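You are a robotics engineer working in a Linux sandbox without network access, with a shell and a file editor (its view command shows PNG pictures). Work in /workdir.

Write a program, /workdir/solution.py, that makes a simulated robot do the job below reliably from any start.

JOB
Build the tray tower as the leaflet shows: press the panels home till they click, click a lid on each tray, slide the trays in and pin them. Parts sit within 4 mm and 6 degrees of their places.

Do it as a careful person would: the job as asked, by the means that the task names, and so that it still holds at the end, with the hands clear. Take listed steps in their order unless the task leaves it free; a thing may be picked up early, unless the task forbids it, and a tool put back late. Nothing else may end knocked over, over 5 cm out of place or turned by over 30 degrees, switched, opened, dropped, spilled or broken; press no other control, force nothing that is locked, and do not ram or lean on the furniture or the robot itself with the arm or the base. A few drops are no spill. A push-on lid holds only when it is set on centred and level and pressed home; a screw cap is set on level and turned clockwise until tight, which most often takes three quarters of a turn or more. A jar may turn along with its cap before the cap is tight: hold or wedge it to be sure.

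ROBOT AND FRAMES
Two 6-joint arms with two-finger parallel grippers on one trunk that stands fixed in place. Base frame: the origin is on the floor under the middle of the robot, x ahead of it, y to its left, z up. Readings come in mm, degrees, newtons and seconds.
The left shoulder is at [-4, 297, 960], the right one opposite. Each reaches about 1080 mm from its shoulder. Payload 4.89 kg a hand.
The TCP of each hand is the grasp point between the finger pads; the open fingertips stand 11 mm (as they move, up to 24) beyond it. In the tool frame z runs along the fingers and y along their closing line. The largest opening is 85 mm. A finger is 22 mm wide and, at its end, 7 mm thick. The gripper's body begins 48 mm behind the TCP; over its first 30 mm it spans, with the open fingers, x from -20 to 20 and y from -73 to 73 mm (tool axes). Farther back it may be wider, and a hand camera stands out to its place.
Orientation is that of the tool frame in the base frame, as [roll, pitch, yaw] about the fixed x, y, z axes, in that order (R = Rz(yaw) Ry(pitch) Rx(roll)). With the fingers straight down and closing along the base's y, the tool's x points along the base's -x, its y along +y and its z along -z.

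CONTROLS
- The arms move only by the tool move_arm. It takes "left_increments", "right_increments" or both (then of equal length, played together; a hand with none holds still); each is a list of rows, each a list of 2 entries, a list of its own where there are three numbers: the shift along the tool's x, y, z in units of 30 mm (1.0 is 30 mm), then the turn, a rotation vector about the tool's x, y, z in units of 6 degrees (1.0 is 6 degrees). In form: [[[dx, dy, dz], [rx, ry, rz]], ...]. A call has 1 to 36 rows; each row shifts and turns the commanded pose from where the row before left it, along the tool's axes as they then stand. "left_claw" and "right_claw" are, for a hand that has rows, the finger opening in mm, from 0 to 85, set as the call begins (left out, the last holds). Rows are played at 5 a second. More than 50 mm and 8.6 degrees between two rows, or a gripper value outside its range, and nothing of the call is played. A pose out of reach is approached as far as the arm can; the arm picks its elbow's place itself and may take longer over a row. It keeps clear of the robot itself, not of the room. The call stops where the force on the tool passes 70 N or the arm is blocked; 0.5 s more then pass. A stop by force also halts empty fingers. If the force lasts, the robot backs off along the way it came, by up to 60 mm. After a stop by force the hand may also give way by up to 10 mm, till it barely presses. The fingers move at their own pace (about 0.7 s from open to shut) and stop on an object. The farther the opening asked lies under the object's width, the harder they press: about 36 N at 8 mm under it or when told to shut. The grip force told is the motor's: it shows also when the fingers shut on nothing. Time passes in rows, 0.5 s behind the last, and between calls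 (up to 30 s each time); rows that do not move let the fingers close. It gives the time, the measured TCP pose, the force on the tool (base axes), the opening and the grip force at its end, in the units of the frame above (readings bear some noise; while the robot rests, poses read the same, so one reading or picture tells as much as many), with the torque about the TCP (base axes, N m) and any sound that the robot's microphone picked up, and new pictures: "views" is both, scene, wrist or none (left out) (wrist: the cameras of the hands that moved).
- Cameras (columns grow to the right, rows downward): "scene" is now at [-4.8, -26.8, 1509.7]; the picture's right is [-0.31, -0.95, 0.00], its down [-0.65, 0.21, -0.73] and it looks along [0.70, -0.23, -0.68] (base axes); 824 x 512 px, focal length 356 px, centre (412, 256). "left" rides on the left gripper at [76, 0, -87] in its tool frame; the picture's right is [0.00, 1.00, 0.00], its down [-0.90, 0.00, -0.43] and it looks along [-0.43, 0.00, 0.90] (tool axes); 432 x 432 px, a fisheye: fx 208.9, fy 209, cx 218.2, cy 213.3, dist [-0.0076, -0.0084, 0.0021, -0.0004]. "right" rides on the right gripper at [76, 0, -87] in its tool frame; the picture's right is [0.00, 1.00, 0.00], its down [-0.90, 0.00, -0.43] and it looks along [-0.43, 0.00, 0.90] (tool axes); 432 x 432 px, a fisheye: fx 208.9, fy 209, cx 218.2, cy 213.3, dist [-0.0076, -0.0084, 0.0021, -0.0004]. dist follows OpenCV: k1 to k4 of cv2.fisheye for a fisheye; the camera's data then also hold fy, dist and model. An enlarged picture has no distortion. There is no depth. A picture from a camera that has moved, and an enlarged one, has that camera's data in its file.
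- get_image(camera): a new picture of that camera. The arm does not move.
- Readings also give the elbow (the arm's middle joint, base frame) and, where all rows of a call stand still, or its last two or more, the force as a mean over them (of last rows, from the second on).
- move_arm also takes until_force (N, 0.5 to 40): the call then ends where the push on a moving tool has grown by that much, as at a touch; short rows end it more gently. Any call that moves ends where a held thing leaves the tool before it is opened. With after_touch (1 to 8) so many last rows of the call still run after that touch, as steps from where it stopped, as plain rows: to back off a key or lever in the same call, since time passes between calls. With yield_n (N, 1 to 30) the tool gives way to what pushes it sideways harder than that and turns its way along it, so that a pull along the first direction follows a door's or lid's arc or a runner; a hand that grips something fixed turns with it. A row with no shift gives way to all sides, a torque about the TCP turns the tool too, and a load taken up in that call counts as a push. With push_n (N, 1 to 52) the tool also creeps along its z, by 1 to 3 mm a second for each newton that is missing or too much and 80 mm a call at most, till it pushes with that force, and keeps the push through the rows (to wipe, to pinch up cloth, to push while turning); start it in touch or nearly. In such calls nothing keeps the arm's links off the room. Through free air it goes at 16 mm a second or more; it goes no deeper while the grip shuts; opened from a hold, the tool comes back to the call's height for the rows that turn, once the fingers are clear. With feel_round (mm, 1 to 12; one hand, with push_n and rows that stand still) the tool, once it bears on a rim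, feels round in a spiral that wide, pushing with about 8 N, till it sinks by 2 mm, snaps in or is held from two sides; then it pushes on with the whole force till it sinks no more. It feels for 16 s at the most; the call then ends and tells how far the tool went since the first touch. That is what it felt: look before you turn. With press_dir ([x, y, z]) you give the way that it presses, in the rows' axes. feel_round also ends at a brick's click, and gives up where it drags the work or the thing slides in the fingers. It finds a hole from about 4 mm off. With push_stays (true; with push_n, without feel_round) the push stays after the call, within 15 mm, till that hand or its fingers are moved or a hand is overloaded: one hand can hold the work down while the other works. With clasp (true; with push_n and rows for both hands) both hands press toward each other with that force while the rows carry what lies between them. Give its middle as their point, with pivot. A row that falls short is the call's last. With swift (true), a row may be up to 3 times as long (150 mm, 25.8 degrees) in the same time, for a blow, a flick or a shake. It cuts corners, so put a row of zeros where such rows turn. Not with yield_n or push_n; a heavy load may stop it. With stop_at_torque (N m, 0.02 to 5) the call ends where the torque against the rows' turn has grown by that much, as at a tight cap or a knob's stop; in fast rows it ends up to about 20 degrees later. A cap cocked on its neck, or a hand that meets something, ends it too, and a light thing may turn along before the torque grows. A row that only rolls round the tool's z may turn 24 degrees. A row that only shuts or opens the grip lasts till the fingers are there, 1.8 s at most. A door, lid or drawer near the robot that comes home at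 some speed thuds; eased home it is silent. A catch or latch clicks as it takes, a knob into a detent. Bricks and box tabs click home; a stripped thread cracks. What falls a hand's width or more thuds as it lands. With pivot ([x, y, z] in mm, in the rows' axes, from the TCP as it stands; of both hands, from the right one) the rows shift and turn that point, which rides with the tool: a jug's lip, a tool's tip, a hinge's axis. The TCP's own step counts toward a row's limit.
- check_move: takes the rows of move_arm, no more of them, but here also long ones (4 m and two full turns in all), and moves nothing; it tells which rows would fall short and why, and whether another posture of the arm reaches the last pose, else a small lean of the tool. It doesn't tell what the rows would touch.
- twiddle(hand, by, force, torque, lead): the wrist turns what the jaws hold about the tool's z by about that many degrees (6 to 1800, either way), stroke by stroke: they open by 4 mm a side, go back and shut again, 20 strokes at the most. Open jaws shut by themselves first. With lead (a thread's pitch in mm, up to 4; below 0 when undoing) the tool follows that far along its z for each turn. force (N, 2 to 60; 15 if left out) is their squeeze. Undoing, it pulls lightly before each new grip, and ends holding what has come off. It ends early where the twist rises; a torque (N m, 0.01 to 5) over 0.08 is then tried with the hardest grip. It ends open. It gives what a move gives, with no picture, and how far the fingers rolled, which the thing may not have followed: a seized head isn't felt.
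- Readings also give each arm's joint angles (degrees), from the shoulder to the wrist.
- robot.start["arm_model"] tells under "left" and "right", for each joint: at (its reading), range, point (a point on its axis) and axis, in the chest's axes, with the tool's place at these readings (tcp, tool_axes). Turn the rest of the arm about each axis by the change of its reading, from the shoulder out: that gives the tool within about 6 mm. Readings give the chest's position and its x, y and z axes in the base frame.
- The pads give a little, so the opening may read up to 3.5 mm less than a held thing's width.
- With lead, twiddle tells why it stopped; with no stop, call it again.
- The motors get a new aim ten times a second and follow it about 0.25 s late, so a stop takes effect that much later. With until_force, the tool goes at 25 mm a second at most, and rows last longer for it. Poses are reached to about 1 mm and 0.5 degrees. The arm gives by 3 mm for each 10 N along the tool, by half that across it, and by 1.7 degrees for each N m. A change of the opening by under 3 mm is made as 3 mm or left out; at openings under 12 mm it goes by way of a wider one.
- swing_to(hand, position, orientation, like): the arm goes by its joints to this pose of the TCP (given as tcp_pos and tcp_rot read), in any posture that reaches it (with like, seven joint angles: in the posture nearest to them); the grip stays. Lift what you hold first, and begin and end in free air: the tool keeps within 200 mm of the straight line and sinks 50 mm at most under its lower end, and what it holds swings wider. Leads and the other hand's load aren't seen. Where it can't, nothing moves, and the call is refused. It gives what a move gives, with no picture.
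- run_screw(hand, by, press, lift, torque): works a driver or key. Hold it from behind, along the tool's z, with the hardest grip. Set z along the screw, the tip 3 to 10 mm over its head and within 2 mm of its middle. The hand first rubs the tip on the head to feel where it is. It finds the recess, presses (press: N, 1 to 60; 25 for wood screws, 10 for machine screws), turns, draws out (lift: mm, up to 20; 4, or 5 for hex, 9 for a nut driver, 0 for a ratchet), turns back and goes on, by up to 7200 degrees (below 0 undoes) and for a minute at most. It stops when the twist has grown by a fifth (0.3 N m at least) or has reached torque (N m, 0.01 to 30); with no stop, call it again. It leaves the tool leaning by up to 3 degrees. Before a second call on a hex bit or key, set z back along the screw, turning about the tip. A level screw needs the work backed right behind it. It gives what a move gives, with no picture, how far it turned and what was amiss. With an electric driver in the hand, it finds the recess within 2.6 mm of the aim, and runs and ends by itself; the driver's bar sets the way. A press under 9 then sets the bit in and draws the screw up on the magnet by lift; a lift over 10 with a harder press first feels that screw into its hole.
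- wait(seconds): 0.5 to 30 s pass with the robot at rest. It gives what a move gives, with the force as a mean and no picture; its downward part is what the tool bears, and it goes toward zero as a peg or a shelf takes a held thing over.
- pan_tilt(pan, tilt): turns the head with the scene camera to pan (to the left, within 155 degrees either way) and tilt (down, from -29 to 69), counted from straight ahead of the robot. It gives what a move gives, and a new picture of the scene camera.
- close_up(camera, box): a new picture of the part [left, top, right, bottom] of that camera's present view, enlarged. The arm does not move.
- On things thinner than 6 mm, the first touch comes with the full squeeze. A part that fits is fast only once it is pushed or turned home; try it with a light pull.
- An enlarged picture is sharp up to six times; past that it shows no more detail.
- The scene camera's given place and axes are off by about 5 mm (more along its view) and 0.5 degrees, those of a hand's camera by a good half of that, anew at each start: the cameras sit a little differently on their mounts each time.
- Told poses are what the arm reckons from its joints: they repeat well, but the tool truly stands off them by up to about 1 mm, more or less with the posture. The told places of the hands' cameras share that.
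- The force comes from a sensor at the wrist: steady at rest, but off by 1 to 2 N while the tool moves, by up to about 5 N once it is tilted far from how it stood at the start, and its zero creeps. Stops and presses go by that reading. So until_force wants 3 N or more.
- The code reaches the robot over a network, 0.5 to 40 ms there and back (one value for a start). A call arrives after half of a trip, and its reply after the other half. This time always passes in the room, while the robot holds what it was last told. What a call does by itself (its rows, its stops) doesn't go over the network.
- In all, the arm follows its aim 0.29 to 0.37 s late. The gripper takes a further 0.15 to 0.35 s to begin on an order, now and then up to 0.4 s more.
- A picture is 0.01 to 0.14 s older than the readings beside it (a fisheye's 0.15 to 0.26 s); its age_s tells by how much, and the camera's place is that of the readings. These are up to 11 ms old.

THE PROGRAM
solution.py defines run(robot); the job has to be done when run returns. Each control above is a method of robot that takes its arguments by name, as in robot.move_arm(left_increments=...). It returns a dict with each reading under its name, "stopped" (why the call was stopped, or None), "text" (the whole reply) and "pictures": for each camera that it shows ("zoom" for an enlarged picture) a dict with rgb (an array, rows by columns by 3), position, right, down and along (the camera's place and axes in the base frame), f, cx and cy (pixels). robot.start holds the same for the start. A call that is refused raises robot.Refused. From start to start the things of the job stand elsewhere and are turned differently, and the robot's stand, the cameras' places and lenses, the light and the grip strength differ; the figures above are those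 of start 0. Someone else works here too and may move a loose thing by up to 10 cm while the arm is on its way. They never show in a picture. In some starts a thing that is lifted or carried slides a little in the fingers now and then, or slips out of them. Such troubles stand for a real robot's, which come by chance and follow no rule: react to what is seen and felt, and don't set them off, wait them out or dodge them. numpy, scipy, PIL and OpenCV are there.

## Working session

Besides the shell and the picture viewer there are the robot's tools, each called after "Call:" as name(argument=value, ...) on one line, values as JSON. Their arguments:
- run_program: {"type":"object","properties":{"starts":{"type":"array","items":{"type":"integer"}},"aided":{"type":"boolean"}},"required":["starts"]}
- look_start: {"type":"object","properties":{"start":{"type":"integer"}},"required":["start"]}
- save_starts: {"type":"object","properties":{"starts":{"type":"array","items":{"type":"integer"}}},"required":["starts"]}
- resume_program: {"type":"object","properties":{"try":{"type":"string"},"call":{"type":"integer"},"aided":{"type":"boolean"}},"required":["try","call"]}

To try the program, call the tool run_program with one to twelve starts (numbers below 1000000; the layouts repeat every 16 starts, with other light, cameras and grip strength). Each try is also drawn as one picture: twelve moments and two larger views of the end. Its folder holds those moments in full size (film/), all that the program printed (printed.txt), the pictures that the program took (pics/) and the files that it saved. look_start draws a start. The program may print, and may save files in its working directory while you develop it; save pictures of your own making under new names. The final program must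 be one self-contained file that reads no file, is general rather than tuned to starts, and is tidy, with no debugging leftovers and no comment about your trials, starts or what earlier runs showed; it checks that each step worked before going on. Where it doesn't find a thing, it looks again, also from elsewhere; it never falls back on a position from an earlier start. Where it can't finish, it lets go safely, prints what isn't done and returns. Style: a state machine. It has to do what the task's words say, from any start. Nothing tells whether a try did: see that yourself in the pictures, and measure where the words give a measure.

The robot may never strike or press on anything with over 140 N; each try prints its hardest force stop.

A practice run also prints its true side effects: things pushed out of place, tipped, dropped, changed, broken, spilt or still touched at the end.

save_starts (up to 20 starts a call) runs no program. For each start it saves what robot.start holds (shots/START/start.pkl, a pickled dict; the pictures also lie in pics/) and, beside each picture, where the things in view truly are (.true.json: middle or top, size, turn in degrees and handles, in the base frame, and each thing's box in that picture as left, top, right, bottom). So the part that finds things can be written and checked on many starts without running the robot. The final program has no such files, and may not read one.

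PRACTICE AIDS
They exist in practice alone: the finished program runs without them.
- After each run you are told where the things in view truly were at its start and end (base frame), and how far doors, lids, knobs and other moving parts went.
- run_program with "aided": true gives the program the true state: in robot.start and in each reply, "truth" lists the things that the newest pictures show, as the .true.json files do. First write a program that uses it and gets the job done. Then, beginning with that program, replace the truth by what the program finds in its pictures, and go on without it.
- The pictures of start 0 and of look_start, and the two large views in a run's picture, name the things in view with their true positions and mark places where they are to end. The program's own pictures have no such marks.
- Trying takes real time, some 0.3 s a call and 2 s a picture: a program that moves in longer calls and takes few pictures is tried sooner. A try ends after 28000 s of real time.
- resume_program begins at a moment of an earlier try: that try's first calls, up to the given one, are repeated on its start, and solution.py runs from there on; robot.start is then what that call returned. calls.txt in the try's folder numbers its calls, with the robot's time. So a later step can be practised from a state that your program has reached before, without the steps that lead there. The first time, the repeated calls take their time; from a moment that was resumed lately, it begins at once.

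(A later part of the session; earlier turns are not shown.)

```bash
cd /workdir && cat src/i_builder.py
```

```text
# ---------------------------------------------------------------- the state machine

STEPS = PANELS + ("top",) + TRAYS + ("pin",)
HARDEST_PRESS = 56.0
MOST_LAG = 5.0    # how far the tool may stay behind its aim, beyond what the force on it accounts for
MOST_TRIES = 24   # moves and setbacks for one step of the leaflet
MOST_MISSES = 3   # failed tries at a seat, before the thing is put down and taken anew
PROBES = ((0, 0), (1.3, 0), (-1.3, 0), (0, 1.1), (0, -1.1), (2.6, 0), (-2.6, 0), (0, 2.2), (0, -2.2), (4, 0), (-4, 0))


def make_parts():
    """All things, in the order in which they are best looked for."""
    parts = {name: Thing(name) for name in ("rack", "block") + TRAYS + ("leaflet", "base", "top") + PANELS + ("pin",)}
    parts.update({f"lid {number}": Thing(f"lid {number}", "lid") for number in range(1, len(TRAYS) + 1)})
    for name, offset in IN_HOLDER.items():
        parts[name].put(offset, parts[HOLDERS[name]])
    return parts


class Builder:
    """Each state is a method that does one step, checks it and returns the next state, or raises a Setback."""

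    def __init__(self, robot):
        self.link = Link(robot)
        self.parts = make_parts()
        self.room = Room(list(self.parts.values()))
        self.hands = [Hand(name, self.link, self.room) for name in HANDS]
        for hand, other in zip(self.hands, reversed(self.hands)):
            hand.other = other
        self.eyes = Eyes(self.link, self.room, self.parts, self.hands)
        self.planner = Planner(self.room, self.parts, self.hands)
        self.hand = None       # the one at work; the other rests
        self.move = None
        self.retreat = None    # where the hand backs off to if the present step fails
        self.focus = None      # where the present step takes place
        self.misses = 0        # failed tries at the seat with the present hold
        self.tries = Counter()

    def run(self):
        state = State.SURVEY
        while state is not State.DONE:
            try:
                debug("--", state.name, self.link.reading["clock"])
                state = getattr(self, state.name.lower())()
            except Exception as setback:   # whatever went wrong, the hand has to let go safely and get clear
                print(f"{state.name.lower()}: {setback}")
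                debug(*([] if isinstance(setback, Setback) else ["CRASH", __import__("traceback").format_exc()]))
                if isinstance(setback, NoWay):
                    self.room.bumps.clear()
                state = self.after_setback(state)
        undone = [name for name in STEPS if not self.parts[name].fitted]
        print("Not done: " + ", ".join(undone) if undone else "The tray tower is built and pinned.")

    def step(self):
        """The part that the leaflet asks for next."""
        return next((name for name in STEPS if not self.parts[name].fitted), None)

    def after_setback(self, state):
        task = "finish" if state is State.FINISH else "survey" if state is State.SURVEY else self.step()
        self.tries[task] += 1
        if task == "finish":
            return State.FINISH if self.tries[task] < 3 else State.DONE
        if task == "survey":
            return State.SURVEY if self.tries[task] < 5 else State.DONE
        return State.RECOVER if self.tries[task] < MOST_TRIES else State.FINISH

    # ---- helpers

    def lost(self):
        return [thing.name for thing in self.room.missing() if thing.kind != "leaflet"]

    def look_round(self, point):
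        self.eyes.look_over(self.hand, point)
        if self.hand.calibrated and any(thing.kind in LOOSE and thing.losses for thing in self.room.missing()):
            self.eyes.hunt(self.hand, point)
            self.eyes.look_over(self.hand, point)

    def choose_rest(self, hand):
        """Parks the hand where it hides the least of the table from the head."""
        table, area = self.room.table.place, self.eyes.work_area()
        side = np.sign(hand.foot[1])
        view = copy.copy(self.eyes.scene_lens)

        def hiding(tool):
            view.boxes, view.balls = [], hand.balls(tool)
            return view.hidden(area).mean() - 0.0002 * side * apply(inv(table), tool[:3, 3])[1]

        rests = [flat(*hand.foot[:2], height, heading(table) + side * swing) @ shift(x=out) @ pointing(0)
                 for swing in range(-40, 70, 8) for out, height in ((380, 1180), (320, 1130))]
        for tool in sorted(rests, key=hiding):
            if self.room.margin(hand, [tool], OPEN) > 12:
                with suppress(NoWay):
                    hand.travel(tool)
                    return tool
        return hand.aim

    def park(self, hand):
        if difference(hand.aim, hand.rest)[0] > 10:
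            hand.travel(hand.rest)

    def take_up(self, hand):
        """Makes this the hand at work."""
        self.park(hand.other)
        self.hand = self.planner.favourite = hand
        if not hand.calibrated:
            self.eyes.calibrate(hand)

    def tool_at(self, off=(0, 0, 0)):
        """The tool pose that puts the held thing this far from its seat."""
        return self.move.seat.place(off) @ inv(self.move.thing.offset)

    def gone_in(self):
        """How far the held thing is from its seat, along the seat's axes."""
        seat = self.move.seat
        return (self.move.thing.place[:3, 3] - seat.place()[:3, 3]) @ seat.frame[:3, :3]

    def holding(self):
        grasp, gap = self.move.grasp, self.hand.gap
        least = max(1.2, grasp.width - 5)
        return min(least, 8) < gap < grasp.opening - 3 if grasp.askew else least < gap < grasp.width + 3

    def check_hold(self):
        if not self.holding():
            raise Setback(f"the {self.move.thing.name} is not held as it should be")

    def confirm(self, thing, picture, refine=True):
        """Makes sure that the place of a thing is known exactly."""
        if self.eyes.locate(thing, picture, refine=refine) in (Sight.GONE, Sight.DOUBTFUL):
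            self.focus = thing.place[:3, 3]
            thing.go_missing()
            raise Setback(f"the {thing.name} is not where it was")
        if thing.doubt > 2 * EXACT:
            raise Setback(f"the {thing.name} does not show well")

    def look_down_at(self, thing):
        """Measures a thing from just over it, together with what it stands in or on."""
        root = thing.root
        picture = self.hand.picture(apply(root.place, root.wire()))
        if root.kind in HOLDERS.values():
            self.eyes.check_holder(root, picture, thing)
        if not thing.known:
            raise Setback(f"the {thing.name} does not stand in its holder")
        self.confirm(root, picture)

    def look_at_seat(self, refine):
        """Measures the held thing and what it is to go on, in one picture."""
        thing, seat, hand, _ = self.move
        self.check_hold()
        host = seat.parent and seat.parent.root
        picture = hand.picture(np.vstack([apply(each.place, each.wire()) for each in (thing, host) if each]))
        if self.eyes.see_load(hand, picture) in (Sight.GONE, Sight.DOUBTFUL) and seat.action is not State.LAY:
            raise self.miss("does not sit in the fingers as it should")
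        if host and seat.action is not State.SLIDE:
            self.confirm(host, picture, refine)

    def miss(self, what):
        self.misses += 1
        return Setback(f"the {self.move.thing.name} {what}")

    def probes(self):
        """Shifts round the seat, first along the way in which the fingers hold the thing least surely."""
        ways = unit(self.hand.aim[:3, :2].T * (1, 1, 0)) @ self.move.seat.frame[:3, :3]
        return np.array(PROBES) @ ways

    def sink(self, way, unloaded):
        """Takes the held thing down by one short step, and makes sure that nothing else holds the arm up."""
        hand, clicks = self.hand, self.link.clicks
        stopped = hand.slide_by((0, 0, -way), 1.5)
        self.check_hold()
        lag = difference(hand.aim, hand.place)[0] - 0.5 * np.linalg.norm(hand.force - unloaded)
        debug("lag", lag)
        if (stopped or lag > MOST_LAG) and self.link.clicks == clicks:
            self.misses = MOST_MISSES
            raise Setback(f"the {hand.name} arm is held up as it lowers the {self.move.thing.name}")

    def lower(self, depth, step):
        """Lowers the held thing to this height over its seat. Tells whether something bore it before."""
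        unloaded = self.hand.force
        while self.gone_in()[2] > depth:
            self.sink(np.clip(self.gone_in()[2] + 0.5, step, 4.5), unloaded)
            debug("down", self.gone_in(), self.hand.force - unloaded)
            if (self.hand.force - unloaded)[2] > 2.5:
                return self.gone_in()[2] > depth
        return False

    def enter(self):
        """Brings the held thing past the rim of its seat, or else to where it has sunk the deepest."""
        thing, seat, hand, _ = self.move
        over, heights, clicks = seat.lead_in[-1][2] - 2, [], self.link.clicks
        for probe in self.probes():
            hand.settle(self.tool_at(probe + (0, 0, over)), thing.offset[:3, 3])
            if not self.lower(max(over - 8, over / 2), 2) or self.link.clicks > clicks:
                return
            heights.append((self.gone_in()[2] + 0.2 * np.linalg.norm(probe), tuple(probe)))
            hand.slide_by((0, 0, over - self.gone_in()[2] + 1), 3)
        hand.settle(self.tool_at(np.add(min(heights)[1], (0, 0, over))), thing.offset[:3, 3])

    def set_down(self):
        """Lowers the held thing until something bears it. Tells whether that is its seat."""
        return self.lower(-18, 1.5) and self.gone_in()[2] < 6

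    # ---- states

    def survey(self):
        """Finds the table, takes the arms out of the head's view and looks for all things."""
        tries = self.tries["survey"]
        if tries:
            pan, tilt = self.link.robot.start["head pan, tilt"]
            self.link.call("pan_tilt", pan=pan + (12, -12, 25, -25)[tries - 1], tilt=tilt)
        self.eyes.find_table()
        rests = [self.choose_rest(hand) for hand in self.hands]   # the left one first: it is the farther from the wall
        self.eyes.scan_scene()
        for hand, rest in zip(self.hands, rests):
            hand.rests_at(rest)
        middle = apply(self.room.table.place, (200, 330, 0))
        self.hand = self.planner.favourite = min(self.hands, key=lambda hand: np.linalg.norm(hand.foot - middle))
        return State.SEARCH

    def search(self):
        """Looks for what is missing from ever new places, then measures what only the head has seen."""
        if not self.hand.usable:
            self.take_up(self.hand.other)
        hand = self.hand
        if self.focus is not None:
            self.look_round(self.focus)
        if self.lost():
            if not hand.load:
                with suppress(NoWay):
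                    self.park(hand)
            self.eyes.scan_scene()
        for spot in itertools.product((170, 380), (400, 180, 650), [0]):
            if self.lost():
                self.look_round(apply(self.room.table.place, spot))
        if self.parts["base"].known:
            self.take_up(hand)
        for thing in self.room.standing():
            if thing.known and thing.doubt > HAND_DOUBT and not hand.load:
                self.eyes.look_over(hand, thing.place[:3, 3])
        if self.lost() and not self.room.fallen():
            for thing in self.room.missing():   # the next search starts afresh
                thing.losses = min(thing.losses, 1)
            raise Setback("cannot find: " + ", ".join(self.lost()))
        return State.PLAN

    def plan(self):
        """Chooses the next move; with a thing in hand, whether to go on with it or to put it away."""
        if self.hand.load:
            thing, seat, hand, grasp = self.move
            grasp = grasp._replace(tool=inv(thing.offset))
            if self.misses >= MOST_MISSES or self.planner.seat_margin(hand, thing, grasp, seat) < LEASTS[-1] - 1:
                self.planner.note_failure(self.move)
                self.move = self.move._replace(seat=self.planner.put_away(self.move) or seat)
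                self.misses = 0
            return State.CARRY
        if self.lost() and not self.room.fallen():
            return State.SEARCH
        self.tries[self.step()] += 1
        if self.step() is None or self.tries[self.step()] > MOST_TRIES:
            return State.FINISH
        move = self.planner.next_move(self.step())
        if move is None:
            raise Setback(f"no hand gets at the {self.step()} part")
        debug("move", move.thing.name, move.seat.parent and move.seat.parent.name, move.hand.name, move.grasp[1:],
              self.planner.pick_margin(move.hand, move.thing, move.grasp), self.planner.seat_margin(move.hand, move.thing, move.grasp, move.seat))
        self.take_up(move.hand)
        self.move, self.misses = move, 0
        return State.PICK

    def pick(self):
        """Looks at the thing from just over it, takes it and lifts it."""
        thing, _, hand, grasp = self.move
        expected = thing.place
        self.focus = expected[:3, 3]
        self.planner.note_failure(self.move)
        if in_tower(thing):
            self.confirm(thing.root, self.eyes.tower_picture(hand))
        hand.travel(shift(*approach(thing, grasp)) @ thing.place @ grasp.tool, grasp.opening)
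        if not in_tower(thing):
            self.look_down_at(thing)
        distance, angle = difference(expected, thing.place)
        if distance > 25 or angle > 15:
            self.planner.forget_failure(self.move)
            return State.PLAN
        if self.planner.pick_margin(hand, thing, grasp) < LEASTS[-1] - 1:
            return State.PLAN
        tool, way_in, way_out = thing.place @ grasp.tool, approach(thing, grasp), lift(thing)
        self.retreat = shift(*way_in) @ tool
        hand.play(line(hand.aim, self.retreat, 10) + line(self.retreat, shift(*0.64 * way_in) @ tool, 10), still=0)
        if hand.play(line(hand.aim, tool, 5), until_force=8):
            raise Setback(f"the fingers meet something on their way down to the {thing.name}")
        hand.settle(tool, (0, 0, 0))
        hand.play([], gap=0, free=False)
        debug("grip", hand.gap, hand.force)
        self.check_hold()
        x, _, z, _, tilt, _ = to_twist(inv(tool) @ hand.place)
        thing.put(inv(grasp.tool @ from_twist(np.array([x, 0, z, 0, tilt, 0]))), hand)
        hand.load, hand.pinch, thing.losses, self.retreat = thing, grasp.pinch, 0, None
        if hand.slide_by(way_out, 8):
            raise Setback(f"the {thing.name} does not come up")
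        debug("lift", hand.gap, hand.force)
        self.check_hold()
        self.planner.forget_failure(self.move)
        return State.CARRY

    def carry(self):
        """Brings the thing up to its seat, looking at both on the way."""
        thing, seat, hand, grasp = self.move
        self.focus = seat.place()[:3, 3]
        if thing.fallen:
            hand.rise(160)
            self.check_hold()
            thing.fallen = thing.kind not in PANELS or grasp.width > PANEL_THICKNESS or grasp.askew
        if thing.fallen:
            self.eyes.see_load(hand, hand.picture(), droop=48)
        picture = None
        if seat.action is State.SLIDE:
            picture = self.eyes.tower_picture(hand)
        elif seat.parent and seat.parent.kind in TRAYS:
            picture = self.eyes.tray_picture(hand, seat.parent, heading(self.tool_at()) + 180)
        if picture:
            self.confirm(seat.parent, picture)
        hand.travel(self.tool_at(seat.lead_in[0]))
        self.look_at_seat(refine=not picture)
        for off in seat.lead_in[1:]:
            self.retreat = self.tool_at(seat.lead_in[0])
            if hand.play(line(hand.aim, self.retreat, 10) + line(self.retreat, self.tool_at(off), 8)):
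                raise Setback(f"the {thing.name} does not get to its seat")
            self.look_at_seat(refine=False)
        return seat.action

    def press(self):
        """Sets the thing into its seat and presses, step by step, until it clicks."""
        thing, _, hand, _ = self.move
        clicks, unloaded, touch = self.link.clicks, hand.force, None
        self.enter()
        while self.link.clicks == clicks:
            height, push = self.gone_in()[2], np.linalg.norm(hand.force - unloaded)
            debug("press", self.gone_in(), hand.force - unloaded, hand.gap)
            if touch is None and push > 10:
                touch = height
            slid = touch is not None and height < touch - 4
            if slid or push > (HARDEST_PRESS if height < 8 else 25) or height < -18:
                if slid:
                    thing.put(inv(hand.place) @ shift(z=touch - 1 - height) @ thing.place, hand)
                if thing.kind == "back" and self.gone_in()[2] < 4:   # its faces look alike; only one way round clicks
                    thing.put(thing.offset @ turn("z", 180), hand)
                raise self.miss("slides in the fingers as it is pressed" if slid else "does not click home")
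            self.sink(np.clip(height - 2, 3, 5), unloaded)
        debug("home", self.gone_in(), hand.force - unloaded)
        return State.RELEASE

    def slide(self):
        """Slides the tray along its rails until it meets the back."""
        thing, seat, hand, _ = self.move
        base = seat.parent
        hand.settle(self.tool_at(seat.lead_in[-1]), apply(thing.offset, (0, 44, 0)))
        self.retreat = self.tool_at((0, TRAY_ENTRY - 12, 4))
        for along, height in ((TRAY_ENTRY + 20, 7), (TRAY_ENTRY + 36, 2.5), (2.5, 1.5)):
            stopped = hand.slide_by(base.place[:3, :3] @ ((0, along, height) - self.gone_in()), 5, until_force=7)
            debug("slide", self.gone_in(), hand.force @ base.place[:3, :3], stopped)
            self.check_hold()
            if (stopped and self.gone_in()[1] < -2) or (along == TRAY_ENTRY + 36 and self.eyes.tower_gives_way(hand)):
                raise self.miss("tray catches in the tower")
        if not self.set_down():
            raise self.miss("tray does not come to lie on its rails")
        return State.RELEASE

    def thread(self):
        """Lowers the pin through the handles, feeling round where it catches."""
        thing, seat, hand, _ = self.move
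        hand.settle(self.tool_at((0, 0, 130)), thing.offset[:3, 3])
        self.retreat = self.tool_at(seat.lead_in[0])
        for probe in self.probes():
            if probe.any():
                hand.play(line(hand.aim, self.tool_at(probe + (0, 0, self.gone_in()[2] + 4)), 2), free=False)
            hand.slide_by((0, 0, -self.gone_in()[2] - 3), 4, until_force=6)
            debug("thread", self.gone_in(), hand.force)
            self.check_hold()
            if self.gone_in()[2] < 3:
                return State.RELEASE
        raise self.miss("does not go through the handles")

    def lay(self):
        """Lowers the thing until the table or its holder bears it."""
        thing, seat, hand, grasp = self.move
        self.retreat = self.tool_at(seat.lead_in[0])
        if seat.parent:
            self.enter()
        else:
            hand.settle(self.tool_at((0, 0, 20)), thing.offset[:3, 3])
        if not self.set_down() and grasp.tipped is None:
            self.misses = MOST_MISSES
            raise Setback(f"the {thing.name} does not come to rest where it is put down")
        return State.RELEASE

    def release(self):
        """Eases off, opens and draws the hand clear."""
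        thing, seat, hand, _ = self.move
        hand.play(line(hand.aim, hand.place, 5), free=False)
        hand.play([], gap=hand.gap + 10, free=False)
        thing.fallen = seat.parent is None and thing.kind in HOLDERS
        thing.put(seat.offset if seat.parent else thing.place if thing.fallen else levelled(thing.place), seat.parent)
        hand.load, self.retreat = None, None
        hand.play(line(hand.aim, shift(*(seat.frame[:3, :3] @ seat.way_out)) @ hand.aim, 10))
        return State.CHECK

    def check(self):
        """Looks whether the thing has stayed where it was let go."""
        thing, seat, hand, grasp = self.move
        if grasp.tipped is not None:   # it has toppled from its edge and has to be found anew
            thing.go_missing()
            return State.RECOVER
        if seat.action is State.SLIDE:
            picture = self.eyes.tower_picture(hand)
            self.confirm(thing.root, picture)
            self.eyes.see_tray(thing, picture)
            if thing.offset[1, 3] < seat.offset[1, 3] - 2:
                raise Setback(f"the {thing.name} tray stands out of the tower")
            thing.fitted = True
        elif thing.fallen:
            thing.last = thing.place
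            self.eyes.examine(hand, thing)
        else:
            thing.fitted = seat.parent is self.parts["base"]
            self.look_down_at(thing)
        return State.PLAN

    def recover(self):
        """Backs the hand off and takes stock of what it holds."""
        hand, retreat = self.hand, self.retreat
        self.retreat = None
        if hand.load and not self.holding():
            self.focus = hand.load.place[:3, 3]
            hand.load.go_missing()
            hand.load = None
        if self.move and not hand.load:
            hand.play([], gap=max(self.move.grasp.opening, hand.gap + 8), free=False)
        if retreat is not None:
            hand.play(line(hand.aim, retreat, 8))
        if hand.load and 0 < self.misses < MOST_MISSES and not self.room.missing():
            return State.PLAN
        hand.rise(200)
        return State.SEARCH

    def finish(self):
        """Puts down what the hand may still hold, and takes the hands clear."""
        hand = self.hand
        if self.retreat is not None:
            self.recover()
        if hand.load:
            seat = self.planner.put_away(self.move)
            if seat is None:
                raise Setback(f"there is no place to put the {hand.load.name} down")
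            self.move = self.move._replace(seat=seat)
            self.carry()
            self.lay()
            self.release()
        self.park(hand)
        return State.DONE


def run(robot):
    Builder(robot).run()
```

```bash
cd /workdir && cat src/g_plan.py
```

```text
# ---------------------------------------------------------------- choosing grasps and places

class State(Enum):
    SURVEY = auto()
    SEARCH = auto()
    PLAN = auto()
    PICK = auto()
    CARRY = auto()
    PRESS = auto()
    SLIDE = auto()
    THREAD = auto()
    LAY = auto()
    RELEASE = auto()
    CHECK = auto()
    RECOVER = auto()
    FINISH = auto()
    DONE = auto()


HOVER = 55.0        # the height over a grasp from which the hand looks, and to which it lifts
AMPLE = 14.0        # more room than this makes a move no better
LEASTS = (4, 0, -2)   # the room to spare that is asked of a move, as long as there is such a move
LEANS = (0, 10, -10, 20, -20, 30, -30, 40, -40)
TRAY_ENTRY = -100.0
TRAY_WAY_OUT = (0, -30, 35)
LONGEST_SEARCH = 45.0   # seconds spent on looking for a free spot
FACING = -90.0      # on the table, the heading of a tray or the tower whose front is toward the robot

Grasp = namedtuple("Grasp", "tool lean width opening cost askew pinch tipped", defaults=(False, (0, 0, 10), None))
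Move = namedtuple("Move", "thing seat hand grasp")


def grasps_at(spot, yaws, width, opening, cost=0.0, leans=LEANS, askew=False):
    """Tool poses in a part's frame that pinch it at the spot, with the pads' lowest corner at the spot's height."""
    def tool(yaw, lean):
        tips = shift(np.clip(0.24 * lean, -7, 7), 0, 11 * abs(np.sin(np.radians(lean))))
        return shift(*spot) @ turn("z", yaw) @ tips @ pointing(0, lean) @ shift(z=-fingertip(width))

    return [Grasp(tool(yaw, lean), lean, width, opening, cost + max(0.1 * lean, -0.15 * lean), askew)
            for yaw in yaws for lean in leans]


def knob_grasps(height, width, length):
    """Pinches of an oblong knob. Those askew may turn the part; they only serve to fetch it from a corner."""
    spot = (0, 0, height)
    return (grasps_at(spot, ACROSS, width, width + 17) + grasps_at(spot, LENGTHWISE, length, length + 17, 2)
            + grasps_at(spot, (70, 110, -70, -110), width, width + 26, 9, LEANS[3:], askew=True)
            + grasps_at(spot, (20, 160, -20, -160), length, length + 17, 11, LEANS[3:], askew=True))


def lying_grasps(width, depth, align, height, angles, cost=0.0):
    """Pinches across the y of a part that lies on either side, with the fingers at the angles to its z.

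    The pads reach depth under its middle. Of the heights at which they meet it, align picks the one that is height.
    """
    pad = gripper_boxes(width)[0].wire(0.25) * (1, 0, 1)
    grasps = []
    for side, roll, angle in itertools.product((0, 180), (0, 180), angles):
        tool = pointing(0, -angle) @ turn("z", roll)
        tool = shift(x=-depth - apply(tool, pad)[:, 0].min()) @ tool
        meeting = pad[apply(tool, pad)[:, 0] < depth + 0.6]
        tool = turn("z", side) @ shift(z=height - align(apply(tool, meeting)[:, 2])) @ tool
        grasps.append(Grasp(tool, angle, width, min(width + 14, OPEN), cost + 3 * (not roll),
                            pinch=meeting.mean(axis=0)))
    return grasps


def tab_grasps(foot_width):
    """Pinches of a lying panel's tabs, close to its shoulders."""
    return (lying_grasps(30, 2.4, np.min, PANEL_HEIGHT + 0.6, (30, 37, 45), 6)
            + lying_grasps(30, 2.4, np.min, PANEL_HEIGHT + 1.2, (90, 105), 5)
            + lying_grasps(foot_width, 2.4, np.max, -1.8, (90, 105, 135, 145), 4)
            + lying_grasps(foot_width, 2.4, np.max, -3.5, (75,), 5))


def tipping_grasp(yaw, far, tilt, tips, width, cost, short=0.0):
    """A grasp of an overturned part that cannot lay it flat, but can stand it on its far edge at the tilt.

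    The far edge and the pose of the fingertips are given in the part's frame, turned by the yaw. The edge is aimed
    short of its place by so many mm.
    """
    side = turn("z", yaw)
    return Grasp(side @ tips @ shift(z=-fingertip(width)), 90, width, width + 17, cost, askew=True,
                 tipped=side @ shift(x=far - short) @ turn("y", tilt) @ shift(x=-far) @ inv(side))


def rim_grasps(yaw, near, far, thickness, leans=(0, 20, -20, -32)):
    """Pinches through the thickness of a part's near rim. Fingers that lean turn the part as they shut."""
    def grasp(lean, skew, roll):
        tips = shift(near + 14, 0, thickness / 2) @ turn("z", skew) @ turn("y", 90 + lean) @ turn("z", roll)
        swing = (far - near - 14) * (np.cos(np.radians(50)) - np.cos(np.radians(50 - lean)))
        return tipping_grasp(yaw, far, 50 - lean, tips, thickness, 8 + abs(skew) / 15 + abs(lean) / 4, swing)

    return [grasp(*angles) for angles in itertools.product(leans, (0, 20, -20, 40, -40), (90, -90))]


def edge_grasps(half_width):
    """Rim pinches of a panel that stands on a long edge, to lay it down on either face."""
    faces = [shift(z=PANEL_THICKNESS / 2) @ turn("y", face) @ shift(z=-PANEL_HEIGHT / 2) for face in (90, -90)]
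    return [grasp._replace(tool=inv(lying) @ grasp.tool, tipped=inv(lying) @ grasp.tipped @ lying)
            for lying, yaw in itertools.product(faces, (90, -90))
            for grasp in rim_grasps(yaw, -half_width, half_width, PANEL_THICKNESS, (0, 20, -20))]


def under_grasps(yaw, along, far, width):
    """Pinches across a part that lies upside down, with the fingers slanting toward its far end."""
    return [tipping_grasp(yaw, far, min(70, 120 - lean), shift(along, 0, 12 - 11 * np.sin(np.radians(lean)))
                          @ turn("y", lean), width, 10) for lean in (45, 55, 65)]


ACROSS, LENGTHWISE = (90, -90), (0, 180)
GRASPS = {
    **dict.fromkeys(PANELS, grasps_at((0, 0, PANEL_HEIGHT - 22), ACROSS, PANEL_THICKNESS, 24, 0, (0, 10, 20, 30, 40))
                    + grasps_at((0, 0, PANEL_HEIGHT - 22), ACROSS, PANEL_THICKNESS, 24, 4, (-10, -20, -30, -40))),
    "top": knob_grasps(TOP_PLATE + 3, 14, 44),
    "lid": knob_grasps(LID_PLATE + 1.3, 12, 36),
    "pin": grasps_at((0, 0, PIN_LENGTH - PIN_HEAD + 2), range(0, 360, 30), 18, 38),
}
LYING_GRASPS = {
    "back": [grasp for height in (105, 70, 35) for grasp in lying_grasps(68, 2.4, np.mean, height, (35, 45, 55, 90))]
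            + tab_grasps(40) + edge_grasps(34),
    "purple": tab_grasps(60) + edge_grasps(45),
    "teal": tab_grasps(74) + edge_grasps(45),
    "pin": lying_grasps(18, 6, np.mean, PIN_LENGTH - PIN_HEAD / 2, (35, 45, 55, 90))
           + [grasp for height in (90, 50) for grasp in lying_grasps(6, 3.5, np.mean, height, (45, 90), 4)],
    "top": [grasp for yaw, near, far in ((0, -42, 42), (180, -42, 42), (90, -45, 54), (-90, -54, 45))
            for grasp in rim_grasps(yaw, near, far, TOP_PLATE)],
    "lid": [grasp for yaw in LENGTHWISE for grasp in rim_grasps(yaw, -27, 27, LID_PLATE)]
           + [grasp for yaw in ACROSS for grasp in under_grasps(yaw, -20, 44, 54)],
    **dict.fromkeys(TRAYS, rim_grasps(0, -27, 27, 15) + rim_grasps(180, -27, 27, 15)
                    + under_grasps(90, -56, 44, 26) + under_grasps(90, -20, 44, 54) + under_grasps(-90, -20, 74, 54)),
}
TRAY_GRASPS = (grasps_at((0, -65, 2), ACROSS, 26, 40, 1, LEANS + (15, 25, 35))
               + grasps_at((0, 0, 3), ACROSS, 54, 68) + grasps_at((0, 25, 3), ACROSS, 54, 68, 1))
OPEN_TRAY_GRASPS = (grasps_at((0, -57.5, 4.5), LENGTHWISE, 33, 48, 2) + grasps_at((0, 42.5, 4.5), LENGTHWISE, 3, 20, 6)
                    + grasps_at((25.5, 0, 4.5), ACROSS, 3, 20, 6) + grasps_at((-25.5, 0, 4.5), ACROSS, 3, 20, 6))


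def grasps_of(thing):
    """The ways to hold a part. A closed tray can be lifted by its lid, and the base by its top or else by a panel."""
    handles = ([child for child in thing.children if child.kind in ("lid", "top")]
               or [child for child in thing.children if child.fitted])
    riders = [grasp._replace(tool=child.offset @ grasp.tool, cost=grasp.cost + 1)
              for child in handles for grasp in GRASPS[child.kind] if not grasp.askew]
    grasps = TRAY_GRASPS + (riders or OPEN_TRAY_GRASPS) if thing.kind in TRAYS else GRASPS.get(thing.kind, riders)
    if thing.fallen:
        return [grasp for grasp in grasps + LYING_GRASPS.get(thing.kind, [])
                if (thing.place @ grasp.tool)[2, 2] < -0.45]
    return grasps


def in_tower(thing):
    return thing.kind in TRAYS and isinstance(thing.parent, Thing)


def approach(thing, grasp):
    """The shift from which a hand comes to a thing: from above, but from the front to a tray in the tower."""
    if thing.fallen:
        return -HOVER * (thing.place @ grasp.tool)[:3, 2]
    return thing.parent.place[:3, :3] @ TRAY_WAY_OUT if in_tower(thing) else HOVER * UP


def lift(thing):
    """The shift that takes a thing clear of what it rests in."""
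    if in_tower(thing):
        return thing.parent.place[:3, :3] @ (0, TRAY_ENTRY - 12, 2)
    return HOVER * (thing.place[:3, 2] if slant(thing.place) < 30 else UP)


def resting(thing):
    """How a part rests on a level plane: upright, but a panel or the pin on the side that is now its lower one."""
    if thing.kind not in HOLDERS:
        return EYE
    lying = turn("y", -90 if thing.place[2, 0] > 0 else 90) @ shift(*-thing.shape.middle)
    return shift(z=-apply(lying, thing.shape.wire)[:, 2].min()) @ lying


class Seat:
    """Where a part is to go: a pose on its parent (None: on the table), and the shifts that lead there."""

    def __init__(self, parent, offset, lead_in, action, way_out=(0, 0, HOVER)):
        self.parent, self.offset, self.lead_in, self.action, self.way_out = parent, offset, lead_in, action, way_out

    @property
    def frame(self):
        return EYE if self.parent is None else self.parent.place

    def place(self, off=(0, 0, 0)):
        return self.frame @ shift(*off) @ self.offset


def table_seat(place, grasp):
    if grasp.tipped is None:
        return Seat(None, place, [(0, 0, 35)], State.LAY)
    place = place @ grasp.tipped
    return Seat(None, place, [(0, 0, 35)], State.LAY, -HOVER * (place @ grasp.tool)[:3, 2])


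def lid_seats(tray):
    return [Seat(tray, ON_TRAY @ turn("z", yaw), [(0, 0, 45), (0, 0, 9)], State.PRESS) for yaw in (0, 180)]


def holder_seats(holder, kind):
    yaws, lead_in = (range(0, 360, 30), (70, 47)) if kind == "pin" else ((0, 180), (45, 17))
    return [Seat(holder, IN_HOLDER[kind] @ turn("z", yaw), [(0, 0, z) for z in lead_in], State.LAY) for yaw in yaws]


def tower_seats(base, kind):
    offset = IN_TOWER[kind]
    if kind in TRAYS:
        return [Seat(base, offset, [(0, TRAY_ENTRY - 12, 45), (0, TRAY_ENTRY, 7)], State.SLIDE, TRAY_WAY_OUT)]
    if kind == "pin":
        return [Seat(base, offset @ turn("z", yaw), [(0, 0, 140)], State.THREAD, (0, -10, HOVER))
                for yaw in range(0, 360, 30)]
    if kind == "top":
        return [Seat(base, offset, [(0, 0, 45), (0, 0, 13)], State.PRESS)]
    if kind == "back":
        return [Seat(base, offset, [(0, 0, 45), (0, 0, 17)], State.PRESS)]
    return [Seat(base, offset, [(0, -16, 45), (0, -3, 17)], State.PRESS)]


class Planner:
    """Chooses the next part to move, the hand, the grasp and the seat."""

    def __init__(self, room, parts, hands):
        self.room, self.parts, self.hands = room, parts, hands
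        self.base = parts["base"]
        self.favourite = None
        self.failures = Counter()
        self.seat_margins = {}   # those worked out for the move that is being chosen

    def note_failure(self, move):
        self.failures[move.thing, move.hand, move.grasp.tool.tobytes()] += 1

    def forget_failure(self, move):
        self.failures[move.thing, move.hand, move.grasp.tool.tobytes()] -= 1

    def bed(self, thing):
        """The things that a fallen one may rest on, so that the hand has to come close to them."""
        return [other for other in self.room.things if thing.fallen and not other.root.doubt]

    def pick_margin(self, hand, thing, grasp):
        tools = [shift(*way) @ thing.place @ grasp.tool for way in np.linspace(0, approach(thing, grasp), 4)]
        return self.room.margin(hand, tools, grasp.opening, ignore=[thing],
                                beside=self.bed(thing) + thing.root.family())

    def seat_margin(self, hand, thing, grasp, seat):
        stops = list(seat.lead_in) + [np.array(seat.lead_in[-1]) / 2, (0, 0, 0)]
        beside = seat.parent.root.family() if seat.parent else self.bed(thing)
        margin = self.room.margin(hand, [seat.place(off) @ grasp.tool for off in stops], grasp.width,
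                                  (thing, inv(grasp.tool)), beside=beside)
        if margin < LEASTS[-1]:
            return margin
        leaving = [seat.place(off) @ grasp.tool for off in ((0, 0, 0), seat.way_out)]
        return min(margin, self.room.margin(hand, leaving, grasp.width + 10, ignore=thing.family(), beside=beside))

    def known_seat_margin(self, hand, thing, grasp, seat):
        scene = tuple(other.offset.tobytes() for other in self.room.standing() if other is not thing)
        key = hand, thing, grasp.tool.tobytes(), seat.offset.tobytes(), scene
        if key not in self.seat_margins:
            self.seat_margins[key] = self.seat_margin(hand, thing, grasp, seat)
        return self.seat_margins[key]

    def holds(self, thing, action, steepest=90):
        """Each hand and grasp with its cost, the cheapest first. Pressing is best done upright."""
        options = [(grasp.cost + 0.004 * grasp.lean ** 2 * (action is State.PRESS) + 3 * (hand is not self.favourite)
                    + 2 * (not hand.calibrated) + 4 * self.failures[thing, hand, grasp.tool.tobytes()], hand, grasp)
                   for hand in self.hands if hand.usable for grasp in grasps_of(thing)
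                   if action is State.LAY or grasp.tipped is None
                   if action is not State.PRESS or (abs(grasp.lean) <= steepest and not grasp.askew)]
        return sorted(options, key=lambda option: option[0])

    def has_way(self, move):
        thing, seat, hand, grasp = move
        over, before = shift(*lift(thing)) @ thing.place @ grasp.tool, seat.place(seat.lead_in[0]) @ grasp.tool
        return self.room.route(hand, over, before, grasp.width, (thing, inv(grasp.tool))) is not None

    def direct(self, things, seats, least, steepest=90):
        """The best move that takes one of the things straight to one of the seats, or None."""
        best, best_mark = None, -np.inf
        options = [hold + (thing,) for thing in things for hold in self.holds(thing, seats[0].action, steepest)]
        for cost, hand, grasp, thing in sorted(options, key=lambda option: option[0]):
            for seat in seats:
                needed = max(least, best_mark + cost + 0.01)
                if needed > AMPLE:
                    return best
                margin = min(self.known_seat_margin(hand, thing, grasp, seat), AMPLE)
                if margin >= needed:
                    margin = min(margin, self.pick_margin(hand, thing, grasp))
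                    if margin >= needed and self.has_way(Move(thing, seat, hand, grasp)):
                        best, best_mark = Move(thing, seat, hand, grasp), margin - cost
        return best

    def can_seat(self, thing, seats, least, steepest=90):
        """Whether some hand could put the thing into one of the seats, were it holding it."""
        return any(self.known_seat_margin(hand, thing, grasp, seat) >= least
                   for _, hand, grasp in self.holds(thing, seats[0].action, steepest) for seat in seats)

    def can_pick(self, things, least):
        return any(self.pick_margin(hand, thing, grasp) >= least
                   for thing in things for _, hand, grasp in self.holds(thing, State.LAY))

    def free_spots(self, thing, best_yaw):
        """Poses that keep clear of the table's edges and of all other things, the nearest first.

        They are on the table; but a part that lies flat may also go on top of the rack or the base.
        """
        table, lying = self.room.table.place, thing.kind in HOLDERS
        x, y, _ = apply(inv(table), thing.place[:3, 3])
        spacing, clearance = (20, 7) if lying or thing is self.base else (40, 16)
        steps = spacing * np.arange(-16, 17)
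        spots = sorted(itertools.product(steps, steps, range(-180, 180, 30)),
                       key=lambda spot: np.hypot(*spot[:2]) + abs(spot[2]) * (not lying))
        others, attitude = self.room.boxes(thing.family()), resting(thing)
        solids, centres = Boxes(others), np.array([[box.frame[:3, 3] for box in others]])
        decks = [deck.boxes()[0] for deck in (self.parts["rack"], self.base) if deck.known and thing.kind in PANELS]
        for dx, dy, yaw in spots:
            spot = table @ flat(x + dx, y + dy, 0, best_yaw + yaw)
            height = max([0] + [2 * deck.half[2] for deck in decks
                                if np.all(np.abs(apply(inv(deck.frame), spot[:3, 3])[:2]) < deck.half[:2] - 36)])
            spot = shift(z=height) @ spot @ attitude
            points = apply(inv(table) @ spot, thing.shape.wire)
            if points[:, :2].min() < 20 or points[:, 0].max() > 480 or points[:, 1].max() > TABLE_SIZE[1] - 20:
                continue
            own = Boxes(box.placed(spot) for box in thing.shape.boxes)
            if (solids.clearance(apply(shift(z=clearance * bool(height)) @ table, points)[None])[0] > clearance - 0.5
                    and own.clearance(centres)[0] > 1):
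                yield spot

    def relocation(self, thing, least, suits):
        """A move to a free spot on the table at which suits() holds, or None."""
        holds = [(self.pick_margin(hand, thing, grasp), cost, hand, grasp)
                 for cost, hand, grasp in self.holds(thing, State.LAY)]
        holds = sorted((hold for hold in holds if hold[0] >= least), key=lambda hold: hold[1] - min(hold[0], AMPLE))
        deadline = time.process_time() + LONGEST_SEARCH
        for place in itertools.islice(self.free_spots(thing, FACING), 800 if holds else 0):
            if time.process_time() > deadline:
                break
            moves = (Move(thing, table_seat(place, grasp), hand, grasp) for _, _, hand, grasp in holds[:10])
            move = next((move for move in moves
                         if self.seat_margin(move.hand, thing, move.grasp, move.seat) >= least + 2), None)
            if move:
                with thing.imagined(place):
                    good = suits()
                if good and self.has_way(move):
                    return move
        return None

    def stands_well(self, thing, least):
        """Whether a tray can go straight into the tower, or the tower can take all that is still out."""
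        if thing.kind in TRAYS:
            return self.direct([thing], tower_seats(self.base, thing.kind), least) is not None
        return thing is not self.base or not self.parts["top"].fitted or all(
            self.can_seat(self.parts[name], tower_seats(self.base, name), least)
            for name in TRAYS + ("pin",) if not self.parts[name].fitted)

    def clearings(self, things, least):
        """Moves that take a neighbour out of the way of the hand that is to pick up one of the things."""
        for other in self.room.standing():
            if other not in things and grasps_of(other):
                with other.imagined(shift(z=-TABLE_HEIGHT)):
                    helps = self.can_pick(things, least + 4)
                if helps:
                    yield self.relocation(other, least, lambda: self.can_pick(things, least + 4)
                                          and self.stands_well(other, least + 2))

    def options(self, things, seats, least):
        """Moves toward getting one of the things into a seat, the plainest first; None for each that fails."""
        host, roomy, steepest = seats[0].parent, least + 2, 20 if least > 0 else 40
        if not self.stands_well(self.base, least):
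            yield self.relocation(self.base, least, lambda: self.stands_well(self.base, least + 6))
        yield self.direct(things, seats, least, steepest=30 if least > 0 else 90)
        if not self.can_pick(things, least):
            yield from self.clearings(things, least)
        elif things[0].parent is not None:
            yield self.relocation(host, least, lambda: self.direct(things, seats, roomy, steepest))
        elif self.can_seat(things[0], seats, roomy, steepest):
            for thing in things:
                yield self.relocation(thing, least, lambda: self.direct([thing], seats, roomy, steepest))
        else:
            if not self.can_pick([host], least):
                yield from self.clearings([host], least)
            yield self.relocation(host, least, lambda: self.can_seat(things[0], seats, least + 6, steepest)
                                  and self.stands_well(host, roomy))

    def homes(self, thing):
        """The seats in the holder that a part came from, if it has one."""
        holder = self.parts.get(HOLDERS.get(thing.kind))
        return holder_seats(holder, thing.kind) if holder and holder.known else []

    def rescues(self, thing, seats, least):
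        """Moves that take a fallen thing to one of the seats, to its holder, or to where it lies better."""
        homes = self.homes(thing)
        if thing.kind in PANELS:   # turned round in the rack, it may be hard to get into the tower
            goals = [goal for goal in (seats, homes[:1], homes[1:] * (least <= 0)) if goal]
        else:
            goals = [goal for goal in (seats, homes) if goal]
        for goal in goals:
            yield self.direct([thing], goal, least)
        if self.can_pick([thing], least):
            yield self.relocation(thing, least, lambda: thing.kind not in HOLDERS
                                  or any(self.direct([thing], goal, least + 2) for goal in goals))
        else:
            yield from self.clearings([thing], least)

    def put_away(self, move):
        """A seat for the held thing that is no step forward: its holder, or a free spot on the table."""
        thing, _, hand, grasp = move
        grasp = grasp._replace(tool=inv(thing.offset))
        spots = self.free_spots(thing, heading(inv(self.room.table.place) @ thing.place))
        seats = itertools.chain(self.homes(thing), (table_seat(spot, grasp) for spot in itertools.islice(spots, 200)))
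        return next((seat for seat in seats if self.seat_margin(hand, thing, grasp, seat) >= 0), None)

    def next_move(self, name):
        """The next move toward fitting the named part, or None if there is none."""
        part, self.seat_margins = self.parts[name], {}
        things, seats = [part], tower_seats(self.base, name)
        if name in TRAYS and not part.children:
            things, seats = [thing for thing in self.room.standing() if thing.kind == "lid"], lid_seats(part)
        ready = seats[0].parent.known and not seats[0].parent.fallen
        searches = [self.rescues(thing, seats if ready and thing in things else [], least)
                    for thing in self.room.fallen() for least in LEASTS]
        things = [thing for thing in things if thing.known and not thing.fallen]
        searches += [self.options(things, seats, least) for least in LEASTS if ready and things]
        return next(filter(None, itertools.chain(*searches)), None)
```

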